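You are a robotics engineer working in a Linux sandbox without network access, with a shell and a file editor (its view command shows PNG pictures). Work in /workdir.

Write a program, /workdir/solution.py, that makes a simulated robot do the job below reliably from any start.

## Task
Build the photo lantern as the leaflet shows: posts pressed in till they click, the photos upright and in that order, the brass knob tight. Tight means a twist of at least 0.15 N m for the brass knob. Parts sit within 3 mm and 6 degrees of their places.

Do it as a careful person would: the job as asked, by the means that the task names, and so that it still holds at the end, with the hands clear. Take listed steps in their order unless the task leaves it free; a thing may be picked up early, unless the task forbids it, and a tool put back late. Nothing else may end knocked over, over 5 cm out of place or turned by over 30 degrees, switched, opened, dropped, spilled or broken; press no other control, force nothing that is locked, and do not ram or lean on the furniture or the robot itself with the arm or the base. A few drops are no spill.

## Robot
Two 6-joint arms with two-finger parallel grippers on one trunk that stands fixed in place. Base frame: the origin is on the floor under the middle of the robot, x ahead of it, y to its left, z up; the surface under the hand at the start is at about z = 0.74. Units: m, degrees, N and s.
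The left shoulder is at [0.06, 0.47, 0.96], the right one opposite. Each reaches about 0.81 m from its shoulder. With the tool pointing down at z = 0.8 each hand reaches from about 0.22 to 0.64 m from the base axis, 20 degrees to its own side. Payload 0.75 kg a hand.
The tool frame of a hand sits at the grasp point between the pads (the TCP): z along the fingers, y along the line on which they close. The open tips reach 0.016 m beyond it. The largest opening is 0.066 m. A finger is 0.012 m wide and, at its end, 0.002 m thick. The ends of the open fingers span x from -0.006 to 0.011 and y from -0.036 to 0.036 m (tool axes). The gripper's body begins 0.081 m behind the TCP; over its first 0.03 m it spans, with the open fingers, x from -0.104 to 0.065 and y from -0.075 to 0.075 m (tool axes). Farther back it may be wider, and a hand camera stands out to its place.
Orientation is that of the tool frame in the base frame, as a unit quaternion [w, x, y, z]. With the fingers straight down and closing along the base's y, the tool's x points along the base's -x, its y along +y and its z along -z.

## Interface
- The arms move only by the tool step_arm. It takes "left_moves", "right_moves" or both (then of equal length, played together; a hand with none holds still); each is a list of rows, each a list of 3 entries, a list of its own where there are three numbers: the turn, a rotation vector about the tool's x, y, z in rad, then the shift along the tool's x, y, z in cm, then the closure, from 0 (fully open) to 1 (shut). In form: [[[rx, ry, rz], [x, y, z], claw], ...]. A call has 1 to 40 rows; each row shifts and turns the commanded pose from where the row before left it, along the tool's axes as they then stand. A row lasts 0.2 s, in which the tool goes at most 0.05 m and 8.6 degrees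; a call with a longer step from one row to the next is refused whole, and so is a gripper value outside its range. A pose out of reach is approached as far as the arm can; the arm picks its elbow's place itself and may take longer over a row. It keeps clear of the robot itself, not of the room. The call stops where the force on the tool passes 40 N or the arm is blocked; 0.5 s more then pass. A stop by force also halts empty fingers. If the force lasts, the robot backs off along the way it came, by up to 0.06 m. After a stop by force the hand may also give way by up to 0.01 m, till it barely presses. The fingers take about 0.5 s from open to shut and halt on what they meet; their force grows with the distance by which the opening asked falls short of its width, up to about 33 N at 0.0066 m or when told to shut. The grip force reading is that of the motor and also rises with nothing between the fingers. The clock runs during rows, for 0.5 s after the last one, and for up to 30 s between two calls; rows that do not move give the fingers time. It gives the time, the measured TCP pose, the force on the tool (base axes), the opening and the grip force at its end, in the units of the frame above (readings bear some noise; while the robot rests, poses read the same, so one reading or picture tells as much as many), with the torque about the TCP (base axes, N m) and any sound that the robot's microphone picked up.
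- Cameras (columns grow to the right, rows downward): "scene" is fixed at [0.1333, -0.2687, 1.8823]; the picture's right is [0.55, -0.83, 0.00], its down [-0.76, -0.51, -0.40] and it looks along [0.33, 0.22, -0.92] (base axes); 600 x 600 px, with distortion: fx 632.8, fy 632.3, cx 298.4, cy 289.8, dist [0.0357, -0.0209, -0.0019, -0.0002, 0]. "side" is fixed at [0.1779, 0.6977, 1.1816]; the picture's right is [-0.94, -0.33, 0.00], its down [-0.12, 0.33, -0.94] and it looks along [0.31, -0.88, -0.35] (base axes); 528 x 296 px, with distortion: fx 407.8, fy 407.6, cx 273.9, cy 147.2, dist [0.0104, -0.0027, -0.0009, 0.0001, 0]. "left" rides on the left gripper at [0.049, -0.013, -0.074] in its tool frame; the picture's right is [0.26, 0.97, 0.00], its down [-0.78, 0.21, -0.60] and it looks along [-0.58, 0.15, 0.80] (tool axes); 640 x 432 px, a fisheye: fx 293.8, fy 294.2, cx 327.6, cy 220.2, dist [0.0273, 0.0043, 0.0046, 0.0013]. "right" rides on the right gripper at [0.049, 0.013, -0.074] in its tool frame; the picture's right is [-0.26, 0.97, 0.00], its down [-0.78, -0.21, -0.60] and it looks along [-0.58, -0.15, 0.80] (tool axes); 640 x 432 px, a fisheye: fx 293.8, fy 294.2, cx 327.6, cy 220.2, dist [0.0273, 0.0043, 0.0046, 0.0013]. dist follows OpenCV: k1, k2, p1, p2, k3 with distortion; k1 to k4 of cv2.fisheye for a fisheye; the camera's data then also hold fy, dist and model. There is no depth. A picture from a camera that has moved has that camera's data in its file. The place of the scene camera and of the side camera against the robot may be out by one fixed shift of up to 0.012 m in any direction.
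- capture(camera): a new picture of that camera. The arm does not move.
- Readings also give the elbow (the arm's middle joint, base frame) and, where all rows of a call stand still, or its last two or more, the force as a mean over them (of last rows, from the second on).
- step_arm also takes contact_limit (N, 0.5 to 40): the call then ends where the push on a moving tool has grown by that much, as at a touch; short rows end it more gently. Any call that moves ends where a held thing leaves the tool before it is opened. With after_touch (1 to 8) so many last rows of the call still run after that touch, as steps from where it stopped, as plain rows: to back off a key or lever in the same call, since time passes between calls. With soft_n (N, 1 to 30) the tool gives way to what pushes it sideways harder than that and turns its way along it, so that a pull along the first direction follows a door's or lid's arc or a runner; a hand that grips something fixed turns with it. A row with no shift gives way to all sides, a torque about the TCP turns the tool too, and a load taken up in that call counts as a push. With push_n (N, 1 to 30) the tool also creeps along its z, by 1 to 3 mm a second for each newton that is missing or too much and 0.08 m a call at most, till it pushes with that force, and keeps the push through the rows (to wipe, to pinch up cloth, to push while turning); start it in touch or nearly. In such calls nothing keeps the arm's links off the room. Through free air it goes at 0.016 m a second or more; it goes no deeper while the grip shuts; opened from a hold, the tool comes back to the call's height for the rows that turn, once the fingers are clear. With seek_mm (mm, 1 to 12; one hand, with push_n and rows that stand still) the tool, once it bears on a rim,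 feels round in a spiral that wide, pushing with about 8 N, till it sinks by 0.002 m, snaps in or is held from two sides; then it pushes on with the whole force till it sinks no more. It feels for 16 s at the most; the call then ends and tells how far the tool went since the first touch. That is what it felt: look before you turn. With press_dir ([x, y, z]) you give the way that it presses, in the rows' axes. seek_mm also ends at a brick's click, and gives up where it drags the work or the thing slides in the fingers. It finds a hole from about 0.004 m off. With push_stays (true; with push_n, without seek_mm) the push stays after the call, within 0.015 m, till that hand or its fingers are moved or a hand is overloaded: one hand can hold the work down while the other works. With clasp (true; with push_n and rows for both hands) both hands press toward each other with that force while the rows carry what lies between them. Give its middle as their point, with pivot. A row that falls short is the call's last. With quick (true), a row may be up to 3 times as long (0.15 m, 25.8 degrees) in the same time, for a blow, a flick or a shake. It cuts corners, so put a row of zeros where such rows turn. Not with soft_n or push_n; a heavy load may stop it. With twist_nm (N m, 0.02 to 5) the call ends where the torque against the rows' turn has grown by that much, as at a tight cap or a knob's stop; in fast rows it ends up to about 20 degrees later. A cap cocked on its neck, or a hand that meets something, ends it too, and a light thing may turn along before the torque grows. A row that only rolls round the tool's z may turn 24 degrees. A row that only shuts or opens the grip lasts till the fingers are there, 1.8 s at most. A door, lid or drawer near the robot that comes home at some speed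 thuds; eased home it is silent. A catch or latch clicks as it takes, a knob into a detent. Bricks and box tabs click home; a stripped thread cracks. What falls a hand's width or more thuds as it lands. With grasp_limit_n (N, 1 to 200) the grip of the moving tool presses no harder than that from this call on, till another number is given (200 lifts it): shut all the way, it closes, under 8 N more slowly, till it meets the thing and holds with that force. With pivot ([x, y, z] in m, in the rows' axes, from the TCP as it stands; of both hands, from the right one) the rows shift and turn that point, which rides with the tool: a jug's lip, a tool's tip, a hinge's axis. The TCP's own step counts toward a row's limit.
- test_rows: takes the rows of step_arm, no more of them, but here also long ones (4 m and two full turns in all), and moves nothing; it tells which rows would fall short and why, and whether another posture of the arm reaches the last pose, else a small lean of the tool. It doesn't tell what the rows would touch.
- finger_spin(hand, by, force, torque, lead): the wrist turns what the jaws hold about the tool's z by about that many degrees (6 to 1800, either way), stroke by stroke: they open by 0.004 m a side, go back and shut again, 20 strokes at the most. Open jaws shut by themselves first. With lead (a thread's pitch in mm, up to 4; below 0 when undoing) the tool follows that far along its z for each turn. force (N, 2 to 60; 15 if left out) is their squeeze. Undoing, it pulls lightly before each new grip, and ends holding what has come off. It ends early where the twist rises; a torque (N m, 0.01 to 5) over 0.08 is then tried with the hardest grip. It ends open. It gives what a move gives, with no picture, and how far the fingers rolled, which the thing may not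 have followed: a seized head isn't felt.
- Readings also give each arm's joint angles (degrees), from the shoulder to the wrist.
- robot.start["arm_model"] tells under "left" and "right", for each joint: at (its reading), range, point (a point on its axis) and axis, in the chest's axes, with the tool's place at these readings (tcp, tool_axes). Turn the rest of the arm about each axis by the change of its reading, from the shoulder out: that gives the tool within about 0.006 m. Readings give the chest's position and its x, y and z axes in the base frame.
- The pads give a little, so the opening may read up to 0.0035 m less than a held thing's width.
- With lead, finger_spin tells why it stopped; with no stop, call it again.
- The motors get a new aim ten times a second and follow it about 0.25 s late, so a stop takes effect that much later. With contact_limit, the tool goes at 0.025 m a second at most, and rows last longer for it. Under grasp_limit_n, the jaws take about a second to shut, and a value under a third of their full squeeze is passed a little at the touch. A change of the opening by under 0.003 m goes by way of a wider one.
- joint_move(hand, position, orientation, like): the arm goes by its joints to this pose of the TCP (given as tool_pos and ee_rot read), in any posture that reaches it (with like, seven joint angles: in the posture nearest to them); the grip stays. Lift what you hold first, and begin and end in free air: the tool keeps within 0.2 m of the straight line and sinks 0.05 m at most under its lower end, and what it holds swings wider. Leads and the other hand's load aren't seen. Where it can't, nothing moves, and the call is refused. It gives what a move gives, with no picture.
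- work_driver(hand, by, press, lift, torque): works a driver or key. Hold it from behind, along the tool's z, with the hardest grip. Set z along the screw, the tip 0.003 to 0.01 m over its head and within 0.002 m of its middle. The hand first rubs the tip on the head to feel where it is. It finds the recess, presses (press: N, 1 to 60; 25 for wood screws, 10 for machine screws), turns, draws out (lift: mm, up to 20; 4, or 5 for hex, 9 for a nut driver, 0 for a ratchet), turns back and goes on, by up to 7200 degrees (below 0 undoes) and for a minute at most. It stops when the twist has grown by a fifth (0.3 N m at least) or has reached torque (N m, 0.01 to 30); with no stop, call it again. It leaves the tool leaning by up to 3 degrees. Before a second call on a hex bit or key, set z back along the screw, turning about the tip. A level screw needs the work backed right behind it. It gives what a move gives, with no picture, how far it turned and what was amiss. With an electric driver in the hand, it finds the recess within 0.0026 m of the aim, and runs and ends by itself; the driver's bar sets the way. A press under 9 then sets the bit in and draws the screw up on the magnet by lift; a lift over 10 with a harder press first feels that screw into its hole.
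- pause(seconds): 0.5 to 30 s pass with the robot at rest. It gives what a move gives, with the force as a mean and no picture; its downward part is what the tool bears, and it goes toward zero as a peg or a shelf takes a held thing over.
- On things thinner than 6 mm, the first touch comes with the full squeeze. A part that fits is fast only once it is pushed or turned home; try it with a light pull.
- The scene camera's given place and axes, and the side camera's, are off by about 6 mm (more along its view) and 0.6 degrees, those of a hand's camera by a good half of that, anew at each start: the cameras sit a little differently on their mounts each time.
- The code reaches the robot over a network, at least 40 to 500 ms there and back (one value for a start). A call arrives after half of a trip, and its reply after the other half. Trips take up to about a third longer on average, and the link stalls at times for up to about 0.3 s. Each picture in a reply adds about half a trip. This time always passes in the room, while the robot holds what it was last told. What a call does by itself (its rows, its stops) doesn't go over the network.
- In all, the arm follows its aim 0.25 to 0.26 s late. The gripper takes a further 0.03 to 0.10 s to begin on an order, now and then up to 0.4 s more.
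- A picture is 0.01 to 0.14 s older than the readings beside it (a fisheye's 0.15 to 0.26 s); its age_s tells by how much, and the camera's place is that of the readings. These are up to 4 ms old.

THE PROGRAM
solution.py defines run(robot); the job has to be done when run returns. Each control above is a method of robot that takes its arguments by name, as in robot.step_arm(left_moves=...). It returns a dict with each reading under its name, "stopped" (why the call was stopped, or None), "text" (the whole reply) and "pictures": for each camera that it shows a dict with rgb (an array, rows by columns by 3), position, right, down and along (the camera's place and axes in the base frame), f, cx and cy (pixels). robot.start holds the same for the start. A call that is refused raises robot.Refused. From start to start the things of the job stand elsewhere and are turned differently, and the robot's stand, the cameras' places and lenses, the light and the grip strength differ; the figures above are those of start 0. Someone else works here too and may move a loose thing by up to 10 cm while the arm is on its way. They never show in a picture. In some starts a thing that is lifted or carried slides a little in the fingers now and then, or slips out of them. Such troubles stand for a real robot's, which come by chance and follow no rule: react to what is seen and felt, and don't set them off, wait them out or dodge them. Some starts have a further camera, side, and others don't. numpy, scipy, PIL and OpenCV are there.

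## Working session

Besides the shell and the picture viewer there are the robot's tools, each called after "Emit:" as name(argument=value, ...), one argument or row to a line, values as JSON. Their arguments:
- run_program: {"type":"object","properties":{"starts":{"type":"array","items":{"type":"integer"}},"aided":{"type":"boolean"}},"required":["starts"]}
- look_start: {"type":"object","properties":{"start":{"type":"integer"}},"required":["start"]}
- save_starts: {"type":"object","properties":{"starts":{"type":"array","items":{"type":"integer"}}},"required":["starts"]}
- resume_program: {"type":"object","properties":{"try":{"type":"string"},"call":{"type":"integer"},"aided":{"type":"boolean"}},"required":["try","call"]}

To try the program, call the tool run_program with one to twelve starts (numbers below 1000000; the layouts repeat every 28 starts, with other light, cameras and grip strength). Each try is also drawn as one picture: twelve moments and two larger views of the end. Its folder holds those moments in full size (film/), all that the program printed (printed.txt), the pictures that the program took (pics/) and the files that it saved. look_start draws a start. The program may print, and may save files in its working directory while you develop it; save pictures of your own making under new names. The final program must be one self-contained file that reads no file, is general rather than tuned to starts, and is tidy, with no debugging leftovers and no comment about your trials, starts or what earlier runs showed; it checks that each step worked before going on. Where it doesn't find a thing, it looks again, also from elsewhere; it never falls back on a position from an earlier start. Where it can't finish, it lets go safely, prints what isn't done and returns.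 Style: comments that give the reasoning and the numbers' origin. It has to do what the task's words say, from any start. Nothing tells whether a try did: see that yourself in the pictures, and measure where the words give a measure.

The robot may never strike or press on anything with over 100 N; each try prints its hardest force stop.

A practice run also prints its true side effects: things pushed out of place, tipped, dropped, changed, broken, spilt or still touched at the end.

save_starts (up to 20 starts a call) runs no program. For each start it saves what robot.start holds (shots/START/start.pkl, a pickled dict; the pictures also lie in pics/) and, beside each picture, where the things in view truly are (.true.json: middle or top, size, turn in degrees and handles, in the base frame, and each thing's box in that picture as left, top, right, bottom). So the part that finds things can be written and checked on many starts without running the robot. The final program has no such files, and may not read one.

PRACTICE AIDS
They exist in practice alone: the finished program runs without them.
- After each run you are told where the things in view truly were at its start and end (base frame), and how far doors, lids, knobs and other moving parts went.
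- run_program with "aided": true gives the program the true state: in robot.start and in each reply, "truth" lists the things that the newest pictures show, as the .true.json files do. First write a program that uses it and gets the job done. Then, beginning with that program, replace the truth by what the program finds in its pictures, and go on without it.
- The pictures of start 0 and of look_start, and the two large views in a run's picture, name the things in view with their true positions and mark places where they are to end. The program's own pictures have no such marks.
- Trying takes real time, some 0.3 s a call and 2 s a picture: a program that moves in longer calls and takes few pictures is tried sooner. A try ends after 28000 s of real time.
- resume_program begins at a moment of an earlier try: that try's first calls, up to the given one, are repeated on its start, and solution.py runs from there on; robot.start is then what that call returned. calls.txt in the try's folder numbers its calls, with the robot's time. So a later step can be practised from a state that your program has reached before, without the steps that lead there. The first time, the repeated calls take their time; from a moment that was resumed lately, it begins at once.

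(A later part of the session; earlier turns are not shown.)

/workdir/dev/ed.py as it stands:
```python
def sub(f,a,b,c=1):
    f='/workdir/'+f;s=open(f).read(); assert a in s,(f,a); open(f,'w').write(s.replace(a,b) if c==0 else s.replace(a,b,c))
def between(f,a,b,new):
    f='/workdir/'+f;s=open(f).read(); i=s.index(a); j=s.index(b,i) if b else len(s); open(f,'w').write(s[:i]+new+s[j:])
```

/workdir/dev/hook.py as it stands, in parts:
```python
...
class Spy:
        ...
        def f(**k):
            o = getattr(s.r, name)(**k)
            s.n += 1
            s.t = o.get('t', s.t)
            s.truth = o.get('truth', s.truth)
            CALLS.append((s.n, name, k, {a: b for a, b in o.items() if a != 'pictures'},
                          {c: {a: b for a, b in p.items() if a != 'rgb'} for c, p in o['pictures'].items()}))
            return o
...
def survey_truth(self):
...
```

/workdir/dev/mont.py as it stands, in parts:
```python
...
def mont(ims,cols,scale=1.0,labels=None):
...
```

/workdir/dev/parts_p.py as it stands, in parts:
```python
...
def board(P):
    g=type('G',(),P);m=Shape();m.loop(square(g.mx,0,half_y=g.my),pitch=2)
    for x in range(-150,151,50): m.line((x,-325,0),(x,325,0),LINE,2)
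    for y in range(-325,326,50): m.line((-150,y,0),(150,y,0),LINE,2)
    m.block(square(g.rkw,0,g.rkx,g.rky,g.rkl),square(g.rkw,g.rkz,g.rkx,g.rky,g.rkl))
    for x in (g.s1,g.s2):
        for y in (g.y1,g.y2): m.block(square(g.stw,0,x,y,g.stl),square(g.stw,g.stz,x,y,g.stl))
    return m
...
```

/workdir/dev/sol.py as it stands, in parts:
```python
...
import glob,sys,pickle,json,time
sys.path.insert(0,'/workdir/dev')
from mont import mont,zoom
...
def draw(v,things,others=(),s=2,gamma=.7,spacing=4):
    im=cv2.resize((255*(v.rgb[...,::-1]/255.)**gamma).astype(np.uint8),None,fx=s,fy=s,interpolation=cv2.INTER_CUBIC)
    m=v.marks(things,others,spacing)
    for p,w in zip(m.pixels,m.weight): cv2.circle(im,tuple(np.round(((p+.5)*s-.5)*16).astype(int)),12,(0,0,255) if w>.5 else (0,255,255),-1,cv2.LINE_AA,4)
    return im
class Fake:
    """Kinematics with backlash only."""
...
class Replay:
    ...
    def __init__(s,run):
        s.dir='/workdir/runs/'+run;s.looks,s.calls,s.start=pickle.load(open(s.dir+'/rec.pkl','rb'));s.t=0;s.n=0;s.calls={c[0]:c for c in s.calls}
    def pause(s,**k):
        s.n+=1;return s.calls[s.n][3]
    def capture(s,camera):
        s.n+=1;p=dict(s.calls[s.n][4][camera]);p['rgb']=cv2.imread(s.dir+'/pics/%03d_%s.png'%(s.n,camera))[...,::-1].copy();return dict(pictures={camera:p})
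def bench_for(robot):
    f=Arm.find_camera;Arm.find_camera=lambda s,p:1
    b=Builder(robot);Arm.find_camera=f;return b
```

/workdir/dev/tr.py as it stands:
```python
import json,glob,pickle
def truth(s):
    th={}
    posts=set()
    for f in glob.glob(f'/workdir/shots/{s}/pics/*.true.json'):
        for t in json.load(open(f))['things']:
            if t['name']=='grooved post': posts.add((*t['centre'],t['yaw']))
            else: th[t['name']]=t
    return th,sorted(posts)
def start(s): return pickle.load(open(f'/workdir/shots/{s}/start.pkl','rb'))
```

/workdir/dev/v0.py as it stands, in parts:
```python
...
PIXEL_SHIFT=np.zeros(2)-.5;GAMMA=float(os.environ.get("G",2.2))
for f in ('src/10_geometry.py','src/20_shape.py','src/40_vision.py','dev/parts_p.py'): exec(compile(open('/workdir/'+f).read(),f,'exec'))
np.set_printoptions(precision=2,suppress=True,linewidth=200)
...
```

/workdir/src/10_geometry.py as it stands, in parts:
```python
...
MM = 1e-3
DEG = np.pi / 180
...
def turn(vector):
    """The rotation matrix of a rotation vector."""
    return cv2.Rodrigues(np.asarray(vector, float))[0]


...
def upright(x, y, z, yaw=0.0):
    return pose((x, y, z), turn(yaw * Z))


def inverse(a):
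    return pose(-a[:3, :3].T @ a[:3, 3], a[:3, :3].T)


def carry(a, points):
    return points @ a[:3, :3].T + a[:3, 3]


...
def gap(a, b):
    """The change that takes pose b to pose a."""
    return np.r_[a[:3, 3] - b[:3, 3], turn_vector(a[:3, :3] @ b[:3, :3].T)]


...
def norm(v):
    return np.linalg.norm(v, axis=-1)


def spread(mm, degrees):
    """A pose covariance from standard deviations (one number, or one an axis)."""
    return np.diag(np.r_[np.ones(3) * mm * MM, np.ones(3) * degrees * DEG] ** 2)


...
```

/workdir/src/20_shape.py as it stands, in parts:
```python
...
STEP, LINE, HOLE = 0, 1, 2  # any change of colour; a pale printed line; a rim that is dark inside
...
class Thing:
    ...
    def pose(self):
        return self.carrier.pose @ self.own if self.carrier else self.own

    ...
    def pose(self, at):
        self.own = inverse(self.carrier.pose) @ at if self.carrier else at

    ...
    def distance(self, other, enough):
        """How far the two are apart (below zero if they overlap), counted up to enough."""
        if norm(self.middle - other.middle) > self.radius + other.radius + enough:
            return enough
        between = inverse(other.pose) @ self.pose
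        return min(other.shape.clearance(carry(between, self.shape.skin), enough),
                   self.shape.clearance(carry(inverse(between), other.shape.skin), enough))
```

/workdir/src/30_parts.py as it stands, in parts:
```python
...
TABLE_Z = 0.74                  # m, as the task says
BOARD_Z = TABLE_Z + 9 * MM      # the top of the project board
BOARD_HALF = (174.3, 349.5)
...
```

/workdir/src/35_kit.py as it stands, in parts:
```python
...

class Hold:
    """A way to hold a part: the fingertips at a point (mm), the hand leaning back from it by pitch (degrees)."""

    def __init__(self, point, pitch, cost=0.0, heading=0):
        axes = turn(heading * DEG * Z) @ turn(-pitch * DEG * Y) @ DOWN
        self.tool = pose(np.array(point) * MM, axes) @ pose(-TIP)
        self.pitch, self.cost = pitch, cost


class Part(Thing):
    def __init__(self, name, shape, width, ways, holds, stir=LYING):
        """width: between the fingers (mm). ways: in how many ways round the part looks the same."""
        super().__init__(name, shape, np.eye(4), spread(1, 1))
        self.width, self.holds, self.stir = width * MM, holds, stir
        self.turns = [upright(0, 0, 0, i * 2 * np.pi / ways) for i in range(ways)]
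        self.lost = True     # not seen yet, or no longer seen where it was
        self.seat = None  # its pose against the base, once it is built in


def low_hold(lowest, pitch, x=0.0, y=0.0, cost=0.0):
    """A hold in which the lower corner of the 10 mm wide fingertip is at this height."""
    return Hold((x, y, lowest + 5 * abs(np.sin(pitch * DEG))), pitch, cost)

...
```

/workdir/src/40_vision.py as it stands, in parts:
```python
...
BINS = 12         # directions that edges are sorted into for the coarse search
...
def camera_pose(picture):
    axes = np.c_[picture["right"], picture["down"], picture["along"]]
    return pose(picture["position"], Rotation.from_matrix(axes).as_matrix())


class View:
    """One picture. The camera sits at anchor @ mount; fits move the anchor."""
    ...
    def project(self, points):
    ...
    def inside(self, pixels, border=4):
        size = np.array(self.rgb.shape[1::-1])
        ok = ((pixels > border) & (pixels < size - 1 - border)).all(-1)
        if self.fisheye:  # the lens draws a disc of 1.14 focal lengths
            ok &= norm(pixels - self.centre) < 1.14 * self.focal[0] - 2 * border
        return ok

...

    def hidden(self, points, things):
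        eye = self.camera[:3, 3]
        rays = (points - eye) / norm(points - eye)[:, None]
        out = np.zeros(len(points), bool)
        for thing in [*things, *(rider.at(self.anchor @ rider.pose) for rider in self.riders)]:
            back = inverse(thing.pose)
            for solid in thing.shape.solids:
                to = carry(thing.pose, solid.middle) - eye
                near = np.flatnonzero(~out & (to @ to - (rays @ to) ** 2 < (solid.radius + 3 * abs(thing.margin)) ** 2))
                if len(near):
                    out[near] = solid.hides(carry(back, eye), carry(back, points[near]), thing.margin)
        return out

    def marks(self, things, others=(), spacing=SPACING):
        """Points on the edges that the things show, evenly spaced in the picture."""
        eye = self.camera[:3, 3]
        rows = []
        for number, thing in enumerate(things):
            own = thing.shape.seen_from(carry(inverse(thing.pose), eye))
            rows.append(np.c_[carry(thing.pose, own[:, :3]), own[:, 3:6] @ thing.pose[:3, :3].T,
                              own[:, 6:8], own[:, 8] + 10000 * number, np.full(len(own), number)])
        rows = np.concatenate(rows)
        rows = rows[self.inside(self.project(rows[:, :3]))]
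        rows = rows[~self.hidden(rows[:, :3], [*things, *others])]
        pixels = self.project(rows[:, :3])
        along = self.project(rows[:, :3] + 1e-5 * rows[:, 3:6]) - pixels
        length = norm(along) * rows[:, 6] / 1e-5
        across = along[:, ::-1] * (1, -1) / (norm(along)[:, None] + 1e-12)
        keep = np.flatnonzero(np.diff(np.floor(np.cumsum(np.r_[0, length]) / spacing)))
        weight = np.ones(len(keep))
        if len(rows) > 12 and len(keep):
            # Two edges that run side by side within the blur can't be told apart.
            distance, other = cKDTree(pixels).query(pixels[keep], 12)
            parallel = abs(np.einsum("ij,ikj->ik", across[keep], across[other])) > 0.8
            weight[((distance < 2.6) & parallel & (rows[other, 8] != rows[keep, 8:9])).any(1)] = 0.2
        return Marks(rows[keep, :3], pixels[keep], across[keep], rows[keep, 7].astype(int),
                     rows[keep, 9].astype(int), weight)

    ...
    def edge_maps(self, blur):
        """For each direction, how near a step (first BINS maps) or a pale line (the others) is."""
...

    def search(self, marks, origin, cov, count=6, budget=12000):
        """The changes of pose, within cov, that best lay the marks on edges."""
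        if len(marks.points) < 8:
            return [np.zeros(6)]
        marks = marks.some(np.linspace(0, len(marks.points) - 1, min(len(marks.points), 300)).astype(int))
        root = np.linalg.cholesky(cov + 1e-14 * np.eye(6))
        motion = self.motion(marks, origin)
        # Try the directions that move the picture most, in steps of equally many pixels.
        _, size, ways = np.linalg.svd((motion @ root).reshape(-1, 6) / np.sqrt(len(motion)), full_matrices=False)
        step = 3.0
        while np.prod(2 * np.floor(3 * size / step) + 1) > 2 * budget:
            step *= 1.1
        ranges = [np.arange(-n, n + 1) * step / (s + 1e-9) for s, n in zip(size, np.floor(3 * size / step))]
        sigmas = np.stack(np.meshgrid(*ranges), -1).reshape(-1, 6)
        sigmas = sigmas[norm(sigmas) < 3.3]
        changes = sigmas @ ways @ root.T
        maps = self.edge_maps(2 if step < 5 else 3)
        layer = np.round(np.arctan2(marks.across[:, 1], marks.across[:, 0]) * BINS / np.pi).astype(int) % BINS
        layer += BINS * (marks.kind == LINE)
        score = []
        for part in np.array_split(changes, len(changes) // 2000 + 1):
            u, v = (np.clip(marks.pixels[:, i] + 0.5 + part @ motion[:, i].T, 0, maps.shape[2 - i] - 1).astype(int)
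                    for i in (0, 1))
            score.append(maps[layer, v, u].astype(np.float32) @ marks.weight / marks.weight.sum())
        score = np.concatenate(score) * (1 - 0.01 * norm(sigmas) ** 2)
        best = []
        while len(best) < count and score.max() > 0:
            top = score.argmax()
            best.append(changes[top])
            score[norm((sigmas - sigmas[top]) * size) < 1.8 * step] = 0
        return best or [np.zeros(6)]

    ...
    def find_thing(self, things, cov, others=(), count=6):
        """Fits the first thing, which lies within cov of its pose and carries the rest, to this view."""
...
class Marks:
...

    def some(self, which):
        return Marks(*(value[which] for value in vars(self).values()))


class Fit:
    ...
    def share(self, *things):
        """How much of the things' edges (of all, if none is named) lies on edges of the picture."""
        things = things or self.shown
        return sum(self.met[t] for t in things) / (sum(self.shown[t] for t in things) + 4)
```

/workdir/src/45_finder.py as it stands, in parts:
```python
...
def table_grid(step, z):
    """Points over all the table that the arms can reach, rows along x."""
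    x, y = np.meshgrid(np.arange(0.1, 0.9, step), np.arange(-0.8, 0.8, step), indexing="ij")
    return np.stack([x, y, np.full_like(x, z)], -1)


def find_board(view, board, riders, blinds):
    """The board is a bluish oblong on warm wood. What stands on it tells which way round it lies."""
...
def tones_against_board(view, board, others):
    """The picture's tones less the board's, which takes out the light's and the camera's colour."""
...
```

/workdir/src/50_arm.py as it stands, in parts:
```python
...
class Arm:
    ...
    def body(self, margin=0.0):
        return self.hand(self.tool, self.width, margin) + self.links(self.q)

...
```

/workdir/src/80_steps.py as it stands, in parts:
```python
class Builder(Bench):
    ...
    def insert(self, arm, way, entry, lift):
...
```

View /workdir/tmp/a.png

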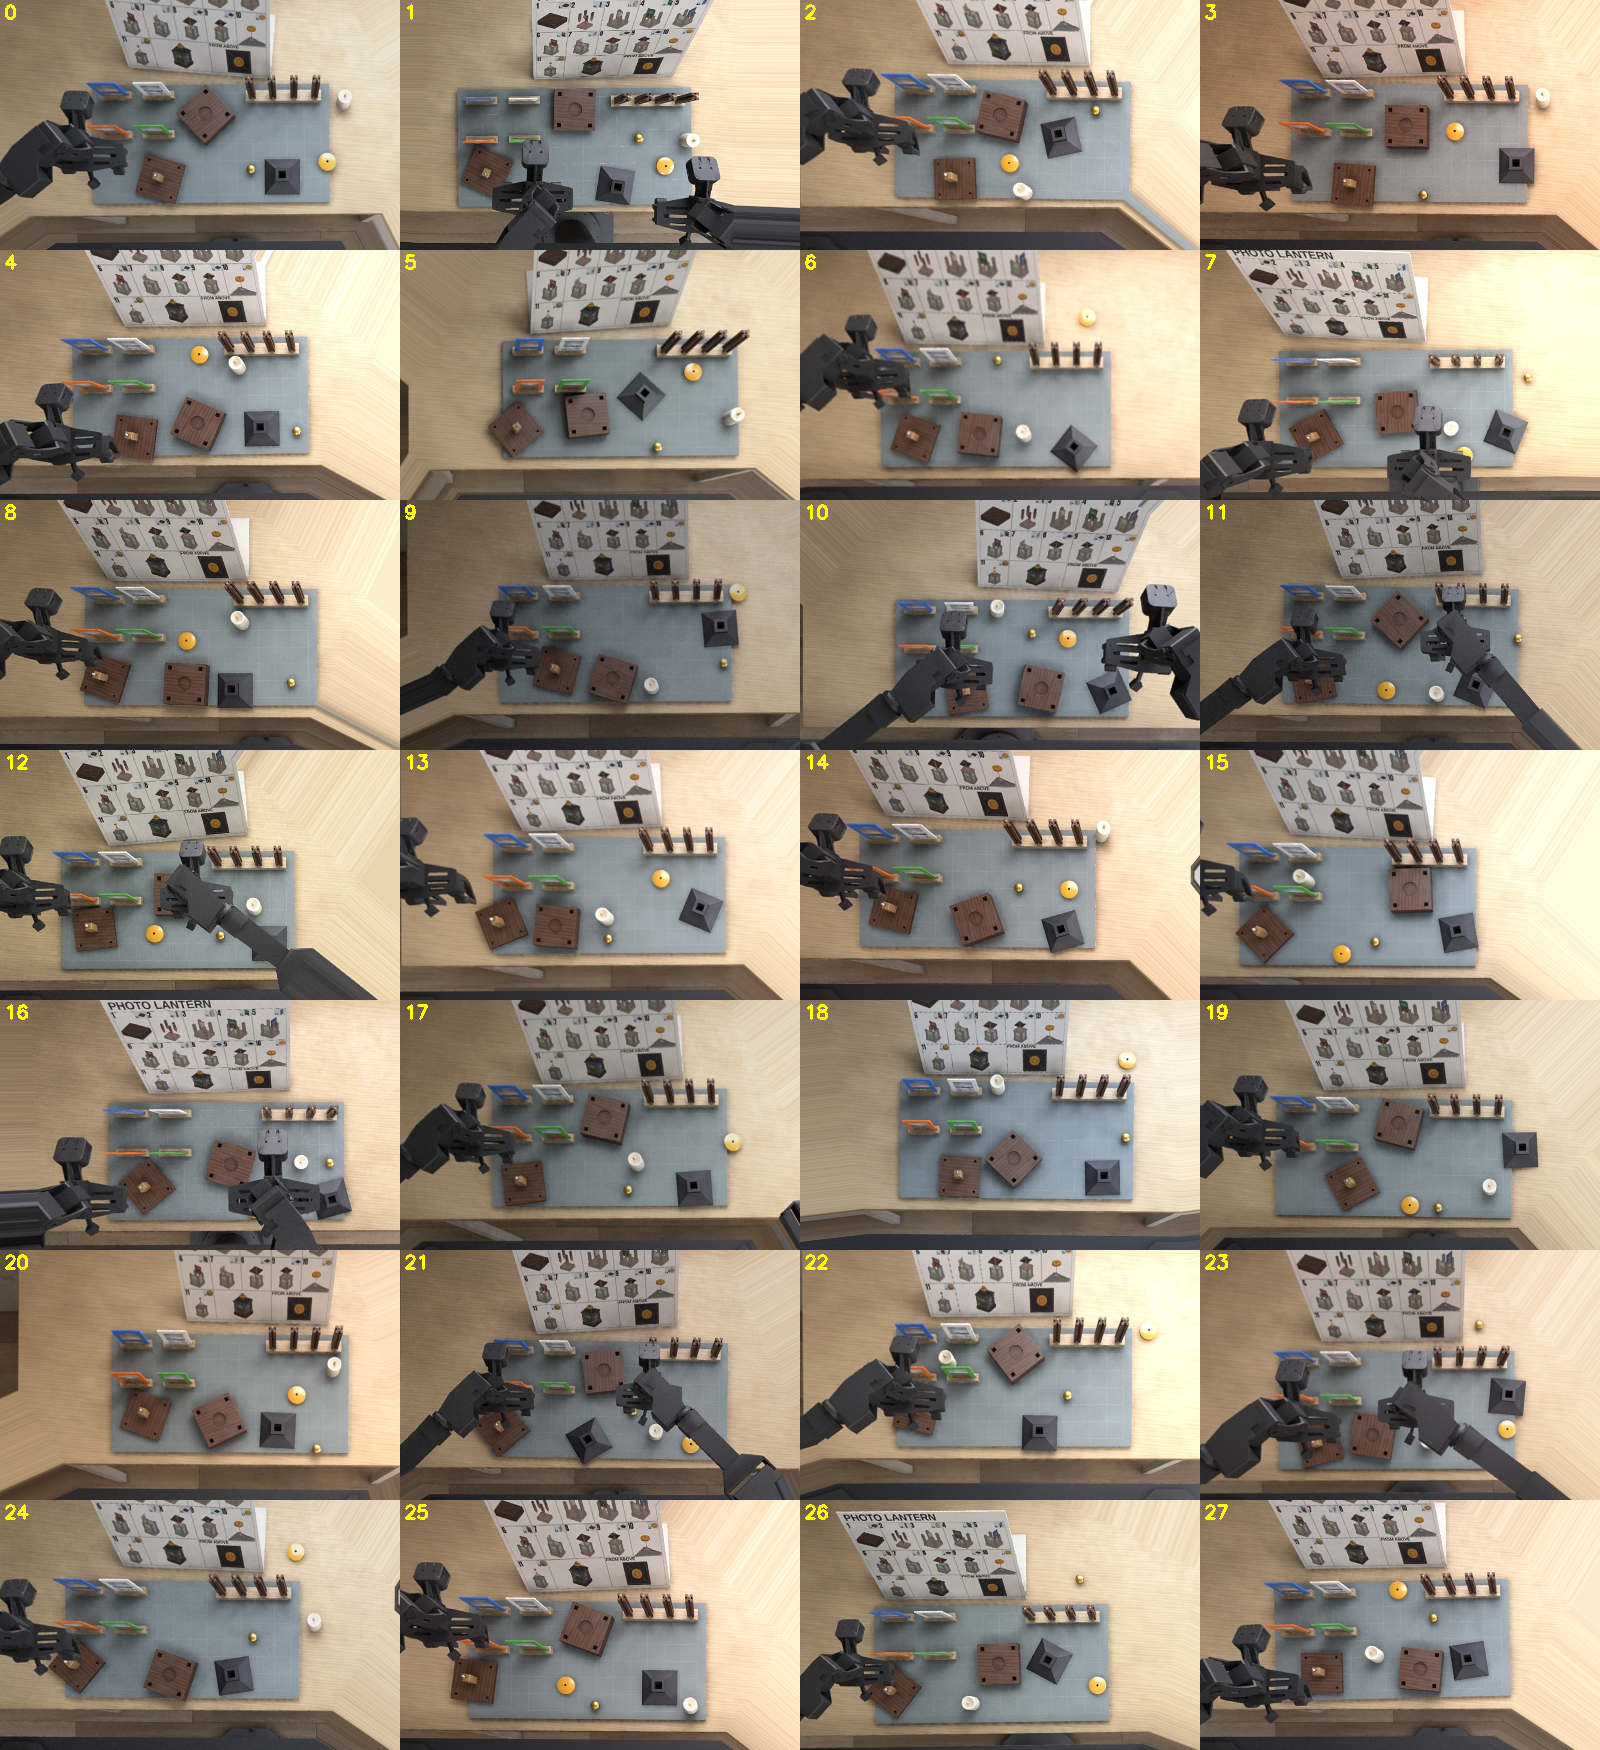

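```bash
cd /workdir && ls runs/010_start4/pics | grep png | tr '\n' ' '; echo; ls runs/010_start7/pics | grep png | tr '\n' ' '; grep -c capture runs/010_start4/calls.txt; du -sh runs; df -h . | tail -1
```

```text
000_left.png 000_right.png 000_scene.png 000_side.png 005_right.png 008_left.png 012_right.png 016_right.png 025_right.png 031_right.png 035_right.png 039_right.png 049_right.png 053_right.png 058_right.png 078_right.png 082_right.png 085_right.png 091_right.png 095_right.png 098_right.png 110_right.png 114_right.png 118_right.png 128_right.png 132_right.png 135_right.png 150_right.png 153_right.png 157_right.png 163_right.png 167_right.png 171_right.png 189_right.png 192_right.png 196_right.png 207_right.png 211_right.png 216_right.png 231_right.png 236_left.png 240_left.png 247_left.png 250_left.png 254_left.png 279_left.png 282_left.png 287_left.png 299_left.png 303_left.png 306_left.png 313_left.png 331_left.png 335_left.png 339_left.png 344_left.png 347_left.png 351_left.png 375_left.png 378_left.png 382_left.png 388_left.png 391_left.png 394_left.png 415_left.png 418_left.png 423_left.png 434_left.png 437_left.png 440_left.png 457_left.png 461_right.png 466_right.png 479_right.png 482_right.png 486_right.png 501_right.png 504_right.png 507_right.png 515_right.png 518_right.png 521_right.png 533_right.png 536_right.png 539_right.png 544_right.png 547_right.png 552_right.png 558_right.png 564_right.png 571_right.png 582_right.png 592_right.png 605_right.png 617_right.png 624_right.png 632_right.png 645_right.png 658_right.png 676_right.png 
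000_left.png 000_right.png 000_scene.png 000_side.png 005_right.png 007_left.png 011_left.png 017_left.png 024_left.png 030_left.png 036_right.png 042_right.png 054_right.png 058_right.png 063_right.png 079_right.png 083_right.png 086_right.png 092_right.png 096_right.png 100_right.png 119_right.png 123_right.png 127_right.png 137_right.png 141_right.png 144_right.png 160_right.png 163_right.png 167_right.png 172_right.png 176_right.png 179_right.png 193_right.png 197_right.png 200_right.png 205_right.png 209_right.png 215_right.png 234_right.png 96
362M	runs
/dev/vda        252G  2.1G   80G   3% /
```

```bash
cd /workdir && export OMP_NUM_THREADS=1 && python3 - <<'E'
import sys;sys.path.insert(0,'/workdir/dev')
from ed import *
sub('dev/sol.py',"s.calls={c[0]:c for c in s.calls}","s.calls={c[0]:c for c in s.calls}\n        caps=[n for n in sorted(s.calls) if s.calls[n][1]=='capture'];s.files=dict(zip(caps[::-1],sorted(glob.glob(s.dir+'/pics/*.png'),key=lambda f:-int(f.split('/')[-1].split('_')[0]))))")
sub('dev/sol.py',"cv2.imread(s.dir+'/pics/%03d_%s.png'%(s.n,camera))","cv2.imread(s.files[s.n])")
E
python3 dev/sc.py
```

```text
hand  base          n  1 mean [-0.69  0.55 -0.08] sd [0.09 0.05 0.01] medians min [-0.67  0.56 -0.08] max [-0.67  0.56 -0.08]
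scene base          n 33 mean [-0.47  0.43 -0.08] sd [0.23 0.07 0.01] medians min [-0.65  0.27 -0.09] max [-0.13  0.54 -0.08]
hand  blue photo    n  5 mean [-0.19 -0.24 -0.05] sd [0.25 0.45 0.03] medians min [-0.6  -0.4  -0.05] max [ 0.06  0.06 -0.03]
scene blue photo    n 27 mean [-0.35 -0.21 -0.06] sd [0.15 0.39 0.03] medians min [-0.51 -0.51 -0.09] max [-0.12 -0.03 -0.04]
hand  board         n 87 mean [-0.03  0.01 -0.  ] sd [0.21 0.05 0.02] medians min [-0.16 -0.02 -0.  ] max [0.17 0.02 0.01]
scene board         n 40 mean [-0.06  0.01  0.  ] sd [0.23 0.04 0.01] medians min [-0.17 -0.01 -0.01] max [0.13 0.01 0.  ]
hand  cowl          n 29 mean [0.12 0.64 0.13] sd [0.27 0.47 0.13] medians min [-0.02  0.13 -0.  ] max [0.43 1.31 0.38]
scene cowl          n 33 mean [0.19 0.93 0.21] sd [0.23 0.44 0.12] medians min [-0.08  0.28  0.06] max [0.52 1.5  0.37]
hand  deck          n  6 mean [-0.54  0.51 -0.06] sd [0.33 0.17 0.04] medians min [-0.69  0.3  -0.08] max [-0.26  0.59 -0.07]
scene deck          n 17 mean [-0.59  0.55 -0.06] sd [0.24 0.08 0.04] medians min [-0.79  0.4  -0.08] max [-0.33  0.59 -0.07]
hand  green photo   n  6 mean [-0.37  0.28  0.23] sd [0.23 0.21 0.25] medians min [-0.51  0.19  0.02] max [-0.28  0.35  0.51]
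scene green photo   n 33 mean [-0.36  0.28  0.23] sd [0.23 0.2  0.19] medians min [-0.54  0.2   0.13] max [-0.05  0.3   0.39]
hand  knob          n 24 mean [-0.2   0.85  0.19] sd [0.35 0.33 0.08] medians min [-0.57  0.76  0.18] max [0.06 1.32 0.28]
scene knob          n 37 mean [0.03 0.81 0.18] sd [0.34 0.24 0.05] medians min [-0.26  0.73  0.16] max [0.27 0.94 0.2 ]
hand  orange photo  n 13 mean [-0.41  0.78  0.  ] sd [0.28 0.43 0.04] medians min [-0.71  0.64 -0.05] max [-0.14  0.76  0.02]
scene orange photo  n 12 mean [-0.31  0.85 -0.02] sd [0.24 0.32 0.03] medians min [-0.5   0.66 -0.04] max [-0.06  1.11 -0.  ]
hand  post          n  4 mean [-1.23  0.56 -0.07] sd [0.38 0.05 0.02] medians min [-1.12  0.54 -0.07] max [-0.99  0.57 -0.06]
scene post          n 36 mean [-0.83  0.49 -0.06] sd [0.3  0.08 0.02] medians min [-1.02  0.36 -0.07] max [-0.35  0.61 -0.04]
hand  roof          n 11 mean [-0.79  0.05 -0.06] sd [0.61 0.08 0.01] medians min [-0.89 -0.   -0.06] max [-0.32  0.04 -0.05]
scene roof          n 34 mean [-0.85  0.02 -0.05] sd [0.67 0.05 0.02] medians min [-0.82 -0.   -0.07] max [-0.46  0.03 -0.05]
hand  table         n 70 mean [0.36 0.18 0.01] sd [0.1  0.09 0.02] medians min [ 0.19  0.01 -0.02] max [0.61 0.33 0.05]
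scene table         n 38 mean [0.48 0.31 0.02] sd [0.05 0.05 0.01] medians min [0.39 0.21 0.01] max [0.61 0.36 0.06]
hand  votive        n  8 mean [0.19 0.2  0.01] sd [0.29 0.1  0.03] medians min [-0.28  0.15 -0.  ] max [0.44 0.24 0.02]
scene votive        n 35 mean [0.45 0.2  0.  ] sd [0.17 0.08 0.02] medians min [ 0.28  0.04 -0.01] max [0.68 0.22 0.03]
hand  white photo   n 10 mean [-0.01  0.13 -0.02] sd [0.29 0.12 0.02] medians min [-0.24  0.07 -0.04] max [ 0.23  0.12 -0.02]
scene white photo   n 38 mean [ 0.04  0.12 -0.02] sd [0.24 0.07 0.01] medians min [-0.1   0.08 -0.03] max [ 0.4   0.13 -0.01]
```

```bash
cd /workdir && export OMP_NUM_THREADS=1 && cat >> src/45_finder.py <<'E'


def find_leaflet(view, leaflet, board, others):
    """It stands about 0.3 m behind the board's middle line, anywhere along it."""
    tries = []
    for along in np.arange(-0.3, 0.31, 0.06):
        leaflet.pose = board.pose @ pose((0.3, along, TABLE_Z - BOARD_Z))
        fit = view.find_thing([leaflet], spread((12, 15, 1), (0.2, 0.2, 3)), others, 2)
        tries.append((fit.share(), leaflet.pose))
    share, leaflet.pose = max(tries, key=lambda found: found[0])
    return share


def beyond_board(board, points):
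    """The level vectors from the nearest point of the board to these points."""
    own = carry(inverse(board.pose), points) * (1, 1, 0)
    half = np.array([*BOARD_HALF, 0]) * MM
    return (own - np.clip(own, -half, half)) @ board.pose[:3, :3].T


def laid(shape, at, board):
    """That pose let down on the board or on the table, or tilted across the board's edge."""
    skin = shape.skin @ at[:3, :3].T
    low = skin[:, 2].min()
    out = beyond_board(board, at[:3, 3])
    if norm(out) == 0:
        return pose((*at[:2, 3], BOARD_Z - low), at[:3, :3])
    foot = skin[skin[:, 2] < low + MM] @ out / norm(out)
    if norm(out) + foot.min() > 0:
        return pose((*at[:2, 3], TABLE_Z - low), at[:3, :3])
    slope = (BOARD_Z - TABLE_Z) / (norm(out) + foot.max())
    axes = turn(np.cross(Z, out) / norm(out) * np.arctan(slope)) @ at[:3, :3]
    return pose((*at[:2, 3], BOARD_Z - low - slope * norm(out)), axes)


def find_part(view, part, board, others, near=None, radius=np.inf):
    """Looks for the part on and beside the board. Returns a score, the pose and its covariance."""
    best = 0.0, None, None
    colours = tones_against_board(view, board, others)
    if colours is None:
        return best
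    covered = view.covered([board, *others])
    likeness = np.exp(-0.5 * (((colours - part.tone[0]) / part.tone[1]) ** 2).mean(-1))
    likeness = np.where(covered, np.minimum(likeness, 0.3), likeness).astype(np.float32)

    def colour_score(points):
        pixels = view.project(points)
        flat = pixels.reshape(-1, 2).astype(int).clip(0, np.array(likeness.shape[::-1]) - 1)
        return (likeness[flat[:, 1], flat[:, 0]].reshape(pixels.shape[:-1]) * view.inside(pixels)).mean(-1)

    # Cells of 10 mm are sifted by colour, and those that pass are searched for edges in steps of 2.5 mm.
    cells = table_grid(10 * MM, BOARD_Z).reshape(-1, 3)
    out = norm(beyond_board(board, cells))
    cells[out > 0, 2] = TABLE_Z
    cells = cells[(out < 0.22) & (near is None or norm((cells - near)[:, :2]) < radius)]
    cells = cells[view.inside(view.project(cells))]
    fine = np.array(list(itertools.product((-3.75, -1.25, 1.25, 3.75), repeat=2))) @ (X, Y) * MM
    guesses = []
    for axes in part.lies():
        rise = -(part.shape.skin @ axes[2]).min() * Z
        colour = colour_score(cells[:, None] + rise + part.shape.core @ axes.T)
        passed = np.flatnonzero(colour > max(0.2, 0.6 * colour.max(initial=0)))
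        tiles = np.floor(cells[passed, :2] / 0.06) @ (1, 1000)
        for tile in np.unique(tiles):
            chosen = passed[tiles == tile]
            middle = cells[chosen].mean(0) + rise
            marks = view.marks([part.at(pose(middle, axes))], spacing=2).thinned(60)
            places = (cells[chosen, None] + rise + fine).reshape(-1, 3)
            pixels = view.project(marks.points + (places - middle)[:, None])
            score = view.edge_score(marks, pixels, 2) * np.repeat(colour[chosen], len(fine)) ** 0.5
            guesses.append((score.max(), pose(places[score.argmax()], axes)))
    for _, at in sorted(guesses, key=lambda guess: -guess[0])[:10]:
        stand_in = part.at(at)
        for _ in range(2):
            stand_in.pose = laid(part.shape, pose(stand_in.pose[:3, 3], at[:3, :3]), board)
            level = abs(stand_in.pose[2, :3] - at[2, :3]).max() < 0.01
            cov = spread((4, 4, 0.1), (0.1, 0.1, 5)) if level else spread((4, 4, 1), (2, 2, 5))
            fit = view.fit([stand_in], {stand_in: (stand_in.pose, cov)}, [board, *others], (6, 3))
        score = fit.share() * colour_score(carry(stand_in.pose, part.shape.core)) ** 0.5
        if score > best[0] and all(stand_in.distance(other, 0) > -4 * MM for other in (board, *others)):
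            best = score, stand_in.pose, fit.cov[stand_in]
    return best
E
python3 - <<'E'
import sys;sys.path.insert(0,'/workdir/dev')
from ed import *
f='src/40_vision.py'
sub(f,'''        marks = marks.some(np.linspace(0, len(marks.points) - 1, min(len(marks.points), 300)).astype(int))
''','''        marks = marks.thinned(300)
''')
between(f,'        maps = self.edge_maps(2 if step','        score = np.concatenate(score) * (1','''        score = [self.edge_score(marks, marks.pixels + np.tensordot(some, motion, (1, 2)), 2 if step < 5 else 3)
                 for some in np.array_split(changes, len(changes) // 2000 + 1)]
''')
sub(f,'''    def search(self''','''    def edge_score(self, marks, pixels, blur):
        """How near the marks come to edges of their direction, for each set of pixels that they might have."""
        maps = self.edge_maps(blur)
        layer = np.round(np.arctan2(marks.across[:, 1], marks.across[:, 0]) * BINS / np.pi).astype(int) % BINS
        u, v = (np.clip(pixels[..., i] + 0.5, 0, maps.shape[2 - i] - 1).astype(int) for i in (0, 1))
        return maps[layer + BINS * (marks.kind == LINE), v, u].astype(np.float32) @ marks.weight / (marks.weight.sum() + 1)

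    def search(self''')
sub(f,'''    def some(self, which):
''','''    def thinned(self, most):
        which = np.linspace(0, len(self.points) - 1, min(len(self.points), most)).astype(int)
''')
sub(f,'''    def marks(self''','''    def covered(self, things):
        """Which pixels the things and the riders cover."""
        mask = np.zeros(self.rgb.shape[:2], np.uint8)
        for thing in self.with_riders(things):
            for solid in thing.shape.solids:
                points = carry(thing.pose, solid.skin)
                points = points[carry(inverse(self.camera), points)[:, 2] > 0]
                if len(points) > 2:
                    cv2.fillConvexPoly(mask, cv2.convexHull(self.project(points).round().astype(np.int32)), 1)
        return mask > 0

    def marks(self''')
sub(f,'for thing in [*things, *(rider.at(self.anchor @ rider.pose) for rider in self.riders)]:','for thing in self.with_riders(things):')
sub(f,'''    def hidden(self''','''    def with_riders(self, things):
        return [*things, *(rider.at(self.anchor @ rider.pose) for rider in self.riders)]

    def hidden(self''')
f='src/35_kit.py'
sub(f,'''

class Hold:''','''
# Each part's tones less the board's (see tones), and how much they vary, from pictures under many lights.
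WALNUT = (-0.6, 0.5, -0.07), (0.35, 0.13, 0.04)
TONES = {"base": WALNUT, "deck": WALNUT, "post": ((-0.95, 0.52, -0.06), (0.4, 0.13, 0.04)),
         "roof": ((-0.7, 0.03, -0.055), (0.3, 0.08, 0.025)), "votive": ((0.35, 0.18, 0.0), (0.3, 0.11, 0.04)),
         "cowl": ((0.2, 0.85, 0.19), (0.3, 0.4, 0.11)), "knob": ((-0.05, 0.83, 0.18), (0.4, 0.3, 0.07)),
         "green photo": ((-0.36, 0.28, 0.3), (0.3, 0.25, 0.17)), "blue photo": ((-0.3, -0.35, -0.06), (0.3, 0.3, 0.04)),
         "orange photo": ((-0.35, 0.85, -0.01), (0.3, 0.35, 0.05)), "white photo": ((0.1, 0.12, -0.02), (0.3, 0.08, 0.025))}


class Hold:''')
sub(f,'''        self.width, self.holds, self.stir = width * MM, holds, stir
''','''        self.width, self.holds, self.stir, self.tone = width * MM, holds, stir, TONES[name]
''')
sub(f,'''once it is built in
''','''once it is built in

    def lies(self):
        """Its axes for all the ways in which it may lie loose, in steps of 7.5 degrees."""
        return [turn(yaw * DEG * Z) for yaw in np.arange(0, 360 / len(self.turns) if len(self.turns) <= 4 else 1, 7.5)]
''')
E
cat > dev/sf.py <<'E'
from sol import *
for s in map(int,sys.argv[1:]) if sys.argv[1:] else range(40):
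    r=Fake(s);b=bench_for(r);survey_truth(b);true=b.board.pose;T={p:p.pose for p in b.parts}
    fixed=b.posts+b.photos
    for p in fixed: at=p.pose;p.carrier=b.board;p.pose=at
    p=r.start['pictures']['scene'];v=View(p,camera_pose(p));blinds=b.left.body(.01)+b.right.body(.01)
    t0=time.time();sh=find_board(v,b.board,fixed,blinds);back=true@inverse(b.board.pose)
    ls=find_leaflet(v,b.leaflet,b.board,fixed+blinds)
    o='%2d %.2f leaf %.2f %s'%(s,sh,ls,((inverse(b.board.pose)@b.leaflet.pose)[:2,3]/MM).round());others=fixed+blinds+[b.leaflet]
    for t in [b.base,b.deck,b.roof,b.cowl,b.knob,b.votive]:
        sc,at,cov=find_part(v,t,b.board,others)
        e=norm(gap(back@at,T[t])[:2])/MM if at is not None else 999
        hid=v.hidden(carry(inverse(back)@T[t],t.shape.core),blinds).mean()
        o+=' | %s %.2f %3.0f%s'%(t.name[:2],sc,e,'H' if hid>.3 else '!' if e>12 else ' ')
        if e<12: t.pose=at;others.append(t)
    o+=' 2nd '+' '.join('%.2f'%find_part(v,t,b.board,others)[0] for t in [b.roof,b.cowl,b.knob,b.votive])
    print(o,'%.0fs'%(time.time()-t0),flush=True)
E
(python3 dev/sf.py $(seq 0 19) > tmp/o1.txt 2>&1 &  python3 dev/sf.py $(seq 20 39) > tmp/o2.txt 2>&1; wait); cat tmp/o1.txt tmp/o2.txt
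```

```text
 0 0.37 leaf 0.46 [308.  22.] | ba 0.61   1  | de 0.59   0  | ro 0.60   0  | co 0.58   1  | kn 0.39   2  | vo 0.57   0  2nd 0.09 0.18 0.26 0.25 8s
 1 0.40 leaf 0.46 [ 272. -314.] | ba 0.56   1  | de 0.56   1  | ro 0.57   1  | co 0.62   3  | kn 0.34   2  | vo 0.61   3  2nd 0.22 0.15 0.24 0.36 8s
 2 0.41 leaf 0.44 [ 331. -194.] | ba 0.69   1  | de 0.59   1  | ro 0.63   2  | co 0.55   1  | kn 0.40   3  | vo 0.59   1  2nd 0.17 0.21 0.25 0.31 9s
 3 0.40 leaf 0.39 [307.  51.] | ba 0.68   0  | de 0.58   0  | ro 0.62   0  | co 0.56   1  | kn 0.44   2  | vo 0.48   0  2nd 0.10 0.16 0.28 0.22 9s
 4 0.42 leaf 0.46 [311. -20.] | ba 0.70   1  | de 0.54   1  | ro 0.62   1  | co 0.57   1  | kn 0.43   1  | vo 0.64   1  2nd 0.11 0.17 0.27 0.24 9s
 5 0.37 leaf 0.45 [306.  64.] | ba 0.53   1  | de 0.50   1  | ro 0.57   1  | co 0.57   1  | kn 0.31   1  | vo 0.58   2  2nd 0.08 0.15 0.21 0.21 9s
 6 0.28 leaf 0.45 [314.  57.] | ba 0.63   1  | de 0.56   1  | ro 0.59   1  | co 0.41   2  | kn 0.34   1  | vo 0.60   0  2nd 0.18 0.30 0.26 0.31 10s
 7 0.39 leaf 0.41 [272.  -4.] | ba 0.65   0H | de 0.52   1  | ro 0.60   1  | co 0.21 291H | kn 0.33   2  | vo 0.35   1H 2nd 0.17 0.16 0.17 0.28 9s
 8 0.45 leaf 0.42 [298.  64.] | ba 0.68   0  | de 0.56   0  | ro 0.58   0  | co 0.49   0  | kn 0.44   1  | vo 0.66   0  2nd 0.10 0.18 0.29 0.23 10s
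 9 0.31 leaf 0.39 [295. -13.] | ba 0.58   0  | de 0.47   1  | ro 0.56   0  | co 0.45   2  | kn 0.38   1  | vo 0.63   0  2nd 0.10 0.17 0.23 0.19 10s
10 0.33 leaf 0.43 [ 303. -200.] | ba 0.64   0  | de 0.25   1H | ro 0.54   1  | co 0.55   1  | kn 0.39   2  | vo 0.65   1  2nd 0.15 0.17 0.26 0.30 10s
11 0.40 leaf 0.45 [308. -26.] | ba 0.56   1  | de 0.22   2H | ro 0.18  30H | co 0.55   1  | kn 0.36   4  | vo 0.67   1  2nd 0.18 0.18 0.27 0.23 10s
12 0.48 leaf 0.46 [ 289. -262.] | ba 0.37 255H | de 0.57   0  | ro 0.14 282H | co 0.54   1  | kn 0.15 467H | vo 0.63   0  2nd 0.14 0.14 0.15 0.29 9s
13 0.38 leaf 0.40 [319.  51.] | ba 0.65   1  | de 0.55   0  | ro 0.59   1  | co 0.57   0  | kn 0.34   1  | vo 0.59   0  2nd 0.07 0.17 0.24 0.26 11s
14 0.41 leaf 0.41 [318.  58.] | ba 0.67   1  | de 0.54   1H | ro 0.59   0  | co 0.57   0  | kn 0.44   1  | vo 0.37   4  2nd 0.09 0.14 0.30 0.24 11s
15 0.39 leaf 0.38 [302. -18.] | ba 0.64   0  | de 0.60   0  | ro 0.57   0  | co 0.50   0  | kn 0.43   1  | vo 0.49   0  2nd 0.16 0.16 0.30 0.22 10s
16 0.39 leaf 0.42 [329.  23.] | ba 0.58   1H | de 0.53   1  | ro 0.58   0  | co 0.16 246H | kn 0.42   1  | vo 0.65   0  2nd 0.11 0.14 0.26 0.23 10s
17 0.34 leaf 0.40 [317.  -9.] | ba 0.62   0  | de 0.53   0  | ro 0.54   1  | co 0.48   2  | kn 0.35   1  | vo 0.61   0  2nd 0.16 0.16 0.24 0.29 10s
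18 0.41 leaf 0.43 [296.  79.] | ba 0.59   0  | de 0.59   0  | ro 0.60   1  | co 0.46   1  | kn 0.33   1  | vo 0.60   1  2nd 0.12 0.33 0.25 0.29 11s
19 0.39 leaf 0.47 [304.   4.] | ba 0.61   0  | de 0.57   1  | ro 0.56   3  | co 0.60   1  | kn 0.33   3  | vo 0.64   1  2nd 0.12 0.19 0.21 0.22 11s
20 0.39 leaf 0.48 [ 303. -335.] | ba 0.61   0  | de 0.55   0  | ro 0.56   1  | co 0.57   0  | kn 0.43   1  | vo 0.63   0  2nd 0.14 0.19 0.27 0.29 9s
21 0.37 leaf 0.39 [308.  21.] | ba 0.55   2H | de 0.36   0H | ro 0.57   1  | co 0.20 334H | kn 0.15 485H | vo 0.56   1  2nd 0.15 0.20 0.15 0.23 9s
22 0.42 leaf 0.48 [321.  39.] | ba 0.56   1  | de 0.20 298H | ro 0.60   1  | co 0.34   1  | kn 0.40   1  | vo 0.49   1  2nd 0.12 0.24 0.25 0.30 11s
23 0.40 leaf 0.43 [305.  15.] | ba 0.57   0  | de 0.32   1H | ro 0.55   1  | co 0.60   1  | kn 0.51   1  | vo 0.24 331H 2nd 0.11 0.15 0.32 0.24 8s
24 0.37 leaf 0.45 [309. -37.] | ba 0.67   0  | de 0.43   1H | ro 0.57   0  | co 0.47   1  | kn 0.38   2  | vo 0.56   0  2nd 0.10 0.33 0.24 0.25 10s
25 0.43 leaf 0.43 [318. -34.] | ba 0.66   1  | de 0.58   1  | ro 0.60   0  | co 0.53   1  | kn 0.37   1  | vo 0.65   0  2nd 0.17 0.21 0.28 0.27 9s
26 0.38 leaf 0.39 [294. 100.] | ba 0.66   0  | de 0.46   1H | ro 0.60   1  | co 0.63   0  | kn 0.39   1  | vo 0.57   1  2nd 0.15 0.11 0.28 0.00 10s
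27 0.41 leaf 0.44 [316.  43.] | ba 0.69   1  | de 0.55   1  | ro 0.57   2  | co 0.56   2  | kn 0.41   2  | vo 0.59   0  2nd 0.11 0.20 0.24 0.26 10s
28 0.33 leaf 0.38 [313.  25.] | ba 0.42   1  | de 0.48   0  | ro 0.13 316H | co 0.18 164H | kn 0.17 326H | vo 0.52   1  2nd 0.13 0.16 0.00 0.27 10s
29 0.31 leaf 0.44 [323. -90.] | ba 0.65   1  | de 0.55   1  | ro 0.59   1  | co 0.56   3  | kn 0.34   1  | vo 0.59   3  2nd 0.13 0.21 0.24 0.29 9s
30 0.45 leaf 0.48 [331. -15.] | ba 0.58   1  | de 0.60   1  | ro 0.63   2  | co 0.59   1  | kn 0.40   2  | vo 0.69   1  2nd 0.17 0.21 0.25 0.28 9s
31 0.35 leaf 0.39 [297.  34.] | ba 0.54   0H | de 0.52   1  | ro 0.52   0  | co 0.18 277H | kn 0.38   2  | vo 0.56   0  2nd 0.10 0.16 0.23 0.25 9s
32 0.45 leaf 0.45 [311.  -5.] | ba 0.64   1  | de 0.23 398H | ro 0.62   1  | co 0.57   1  | kn 0.42   1  | vo 0.64   1  2nd 0.14 0.20 0.26 0.24 10s
33 0.41 leaf 0.44 [306.  76.] | ba 0.62   1  | de 0.51   1  | ro 0.57   1  | co 0.56   1  | kn 0.45   2  | vo 0.63   0  2nd 0.14 0.18 0.28 0.26 12s
34 0.37 leaf 0.47 [296.  61.] | ba 0.62   0  | de 0.52   0  | ro 0.56   1  | co 0.47   1  | kn 0.36   2  | vo 0.68   0  2nd 0.19 0.18 0.25 0.28 11s
35 0.37 leaf 0.40 [ 272. -112.] | ba 0.67   0  | de 0.58   1  | ro 0.62   0  | co 0.62   0  | kn 0.37   2  | vo 0.53   0  2nd 0.13 0.17 0.23 0.33 12s
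36 0.45 leaf 0.43 [298.  64.] | ba 0.70   0  | de 0.53   0  | ro 0.59   0  | co 0.55   1  | kn 0.42   1  | vo 0.64   0  2nd 0.09 0.15 0.26 0.26 11s
37 0.37 leaf 0.41 [302. -13.] | ba 0.65   0  | de 0.54   0  | ro 0.59   1  | co 0.51   2  | kn 0.42   1  | vo 0.67   0  2nd 0.14 0.15 0.25 0.19 11s
38 0.40 leaf 0.68 [ 306. -110.] | ba 0.60   0  | de 0.48   0H | ro 0.57   1  | co 0.57   1  | kn 0.37   3  | vo 0.58   1  2nd 0.12 0.20 0.26 0.23 11s
39 0.42 leaf 0.42 [ 317. -169.] | ba 0.65   1  | de 0.59   1  | ro 0.59   2  | co 0.51   1  | kn 0.33   3  | vo 0.60   1  2nd 0.08 0.21 0.20 0.31 11s
```

```bash
cd /workdir && export OMP_NUM_THREADS=1 && cat > dev/lf.py <<'E'
from sol import *
cams=pickle.load(open('tmp/scenecams.pkl','rb'));ims=[]
for s,(x,y,a) in {7:(.727,.131,-3),35:(.727,.131,-3),4:(.774,0,1),9:(.762,-.048,0)}.items():
    r=Fake(s);b=bench_for(r);p=r.start['pictures']['scene'];v=View(p,cams[s]);b.leaflet.pose=upright(x,y,TABLE_Z,a*DEG)
    c=(v.project(b.leaflet.middle)*2).astype(int);im=draw(v,[b.leaflet],gamma=1.5);im=np.pad(im,((300,300),(300,300),(0,0)))
    ims.append(im[c[1]+30:c[1]+570,c[0]:c[0]+600])
cv2.imwrite('tmp/a.png',mont(ims,2,.8))
for s in range(40):
    th,_=tr.truth(s)
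    if 'lantern leaflet' in th: print(s,(np.array(th['lantern leaflet']['centre'])-th['spring photo']['centre']+(.0225,.15,0))[:2]/MM,th['lantern leaflet']['yaw'],end='; ')
E
python3 dev/lf.py
```

```text
10 [ 304.5 -110. ] -92.0; 21 [304.5  16. ] -86.0; 23 [303.5  14. ] -90.0; 38 [ 304.5 -110. ] -92.0; 
```

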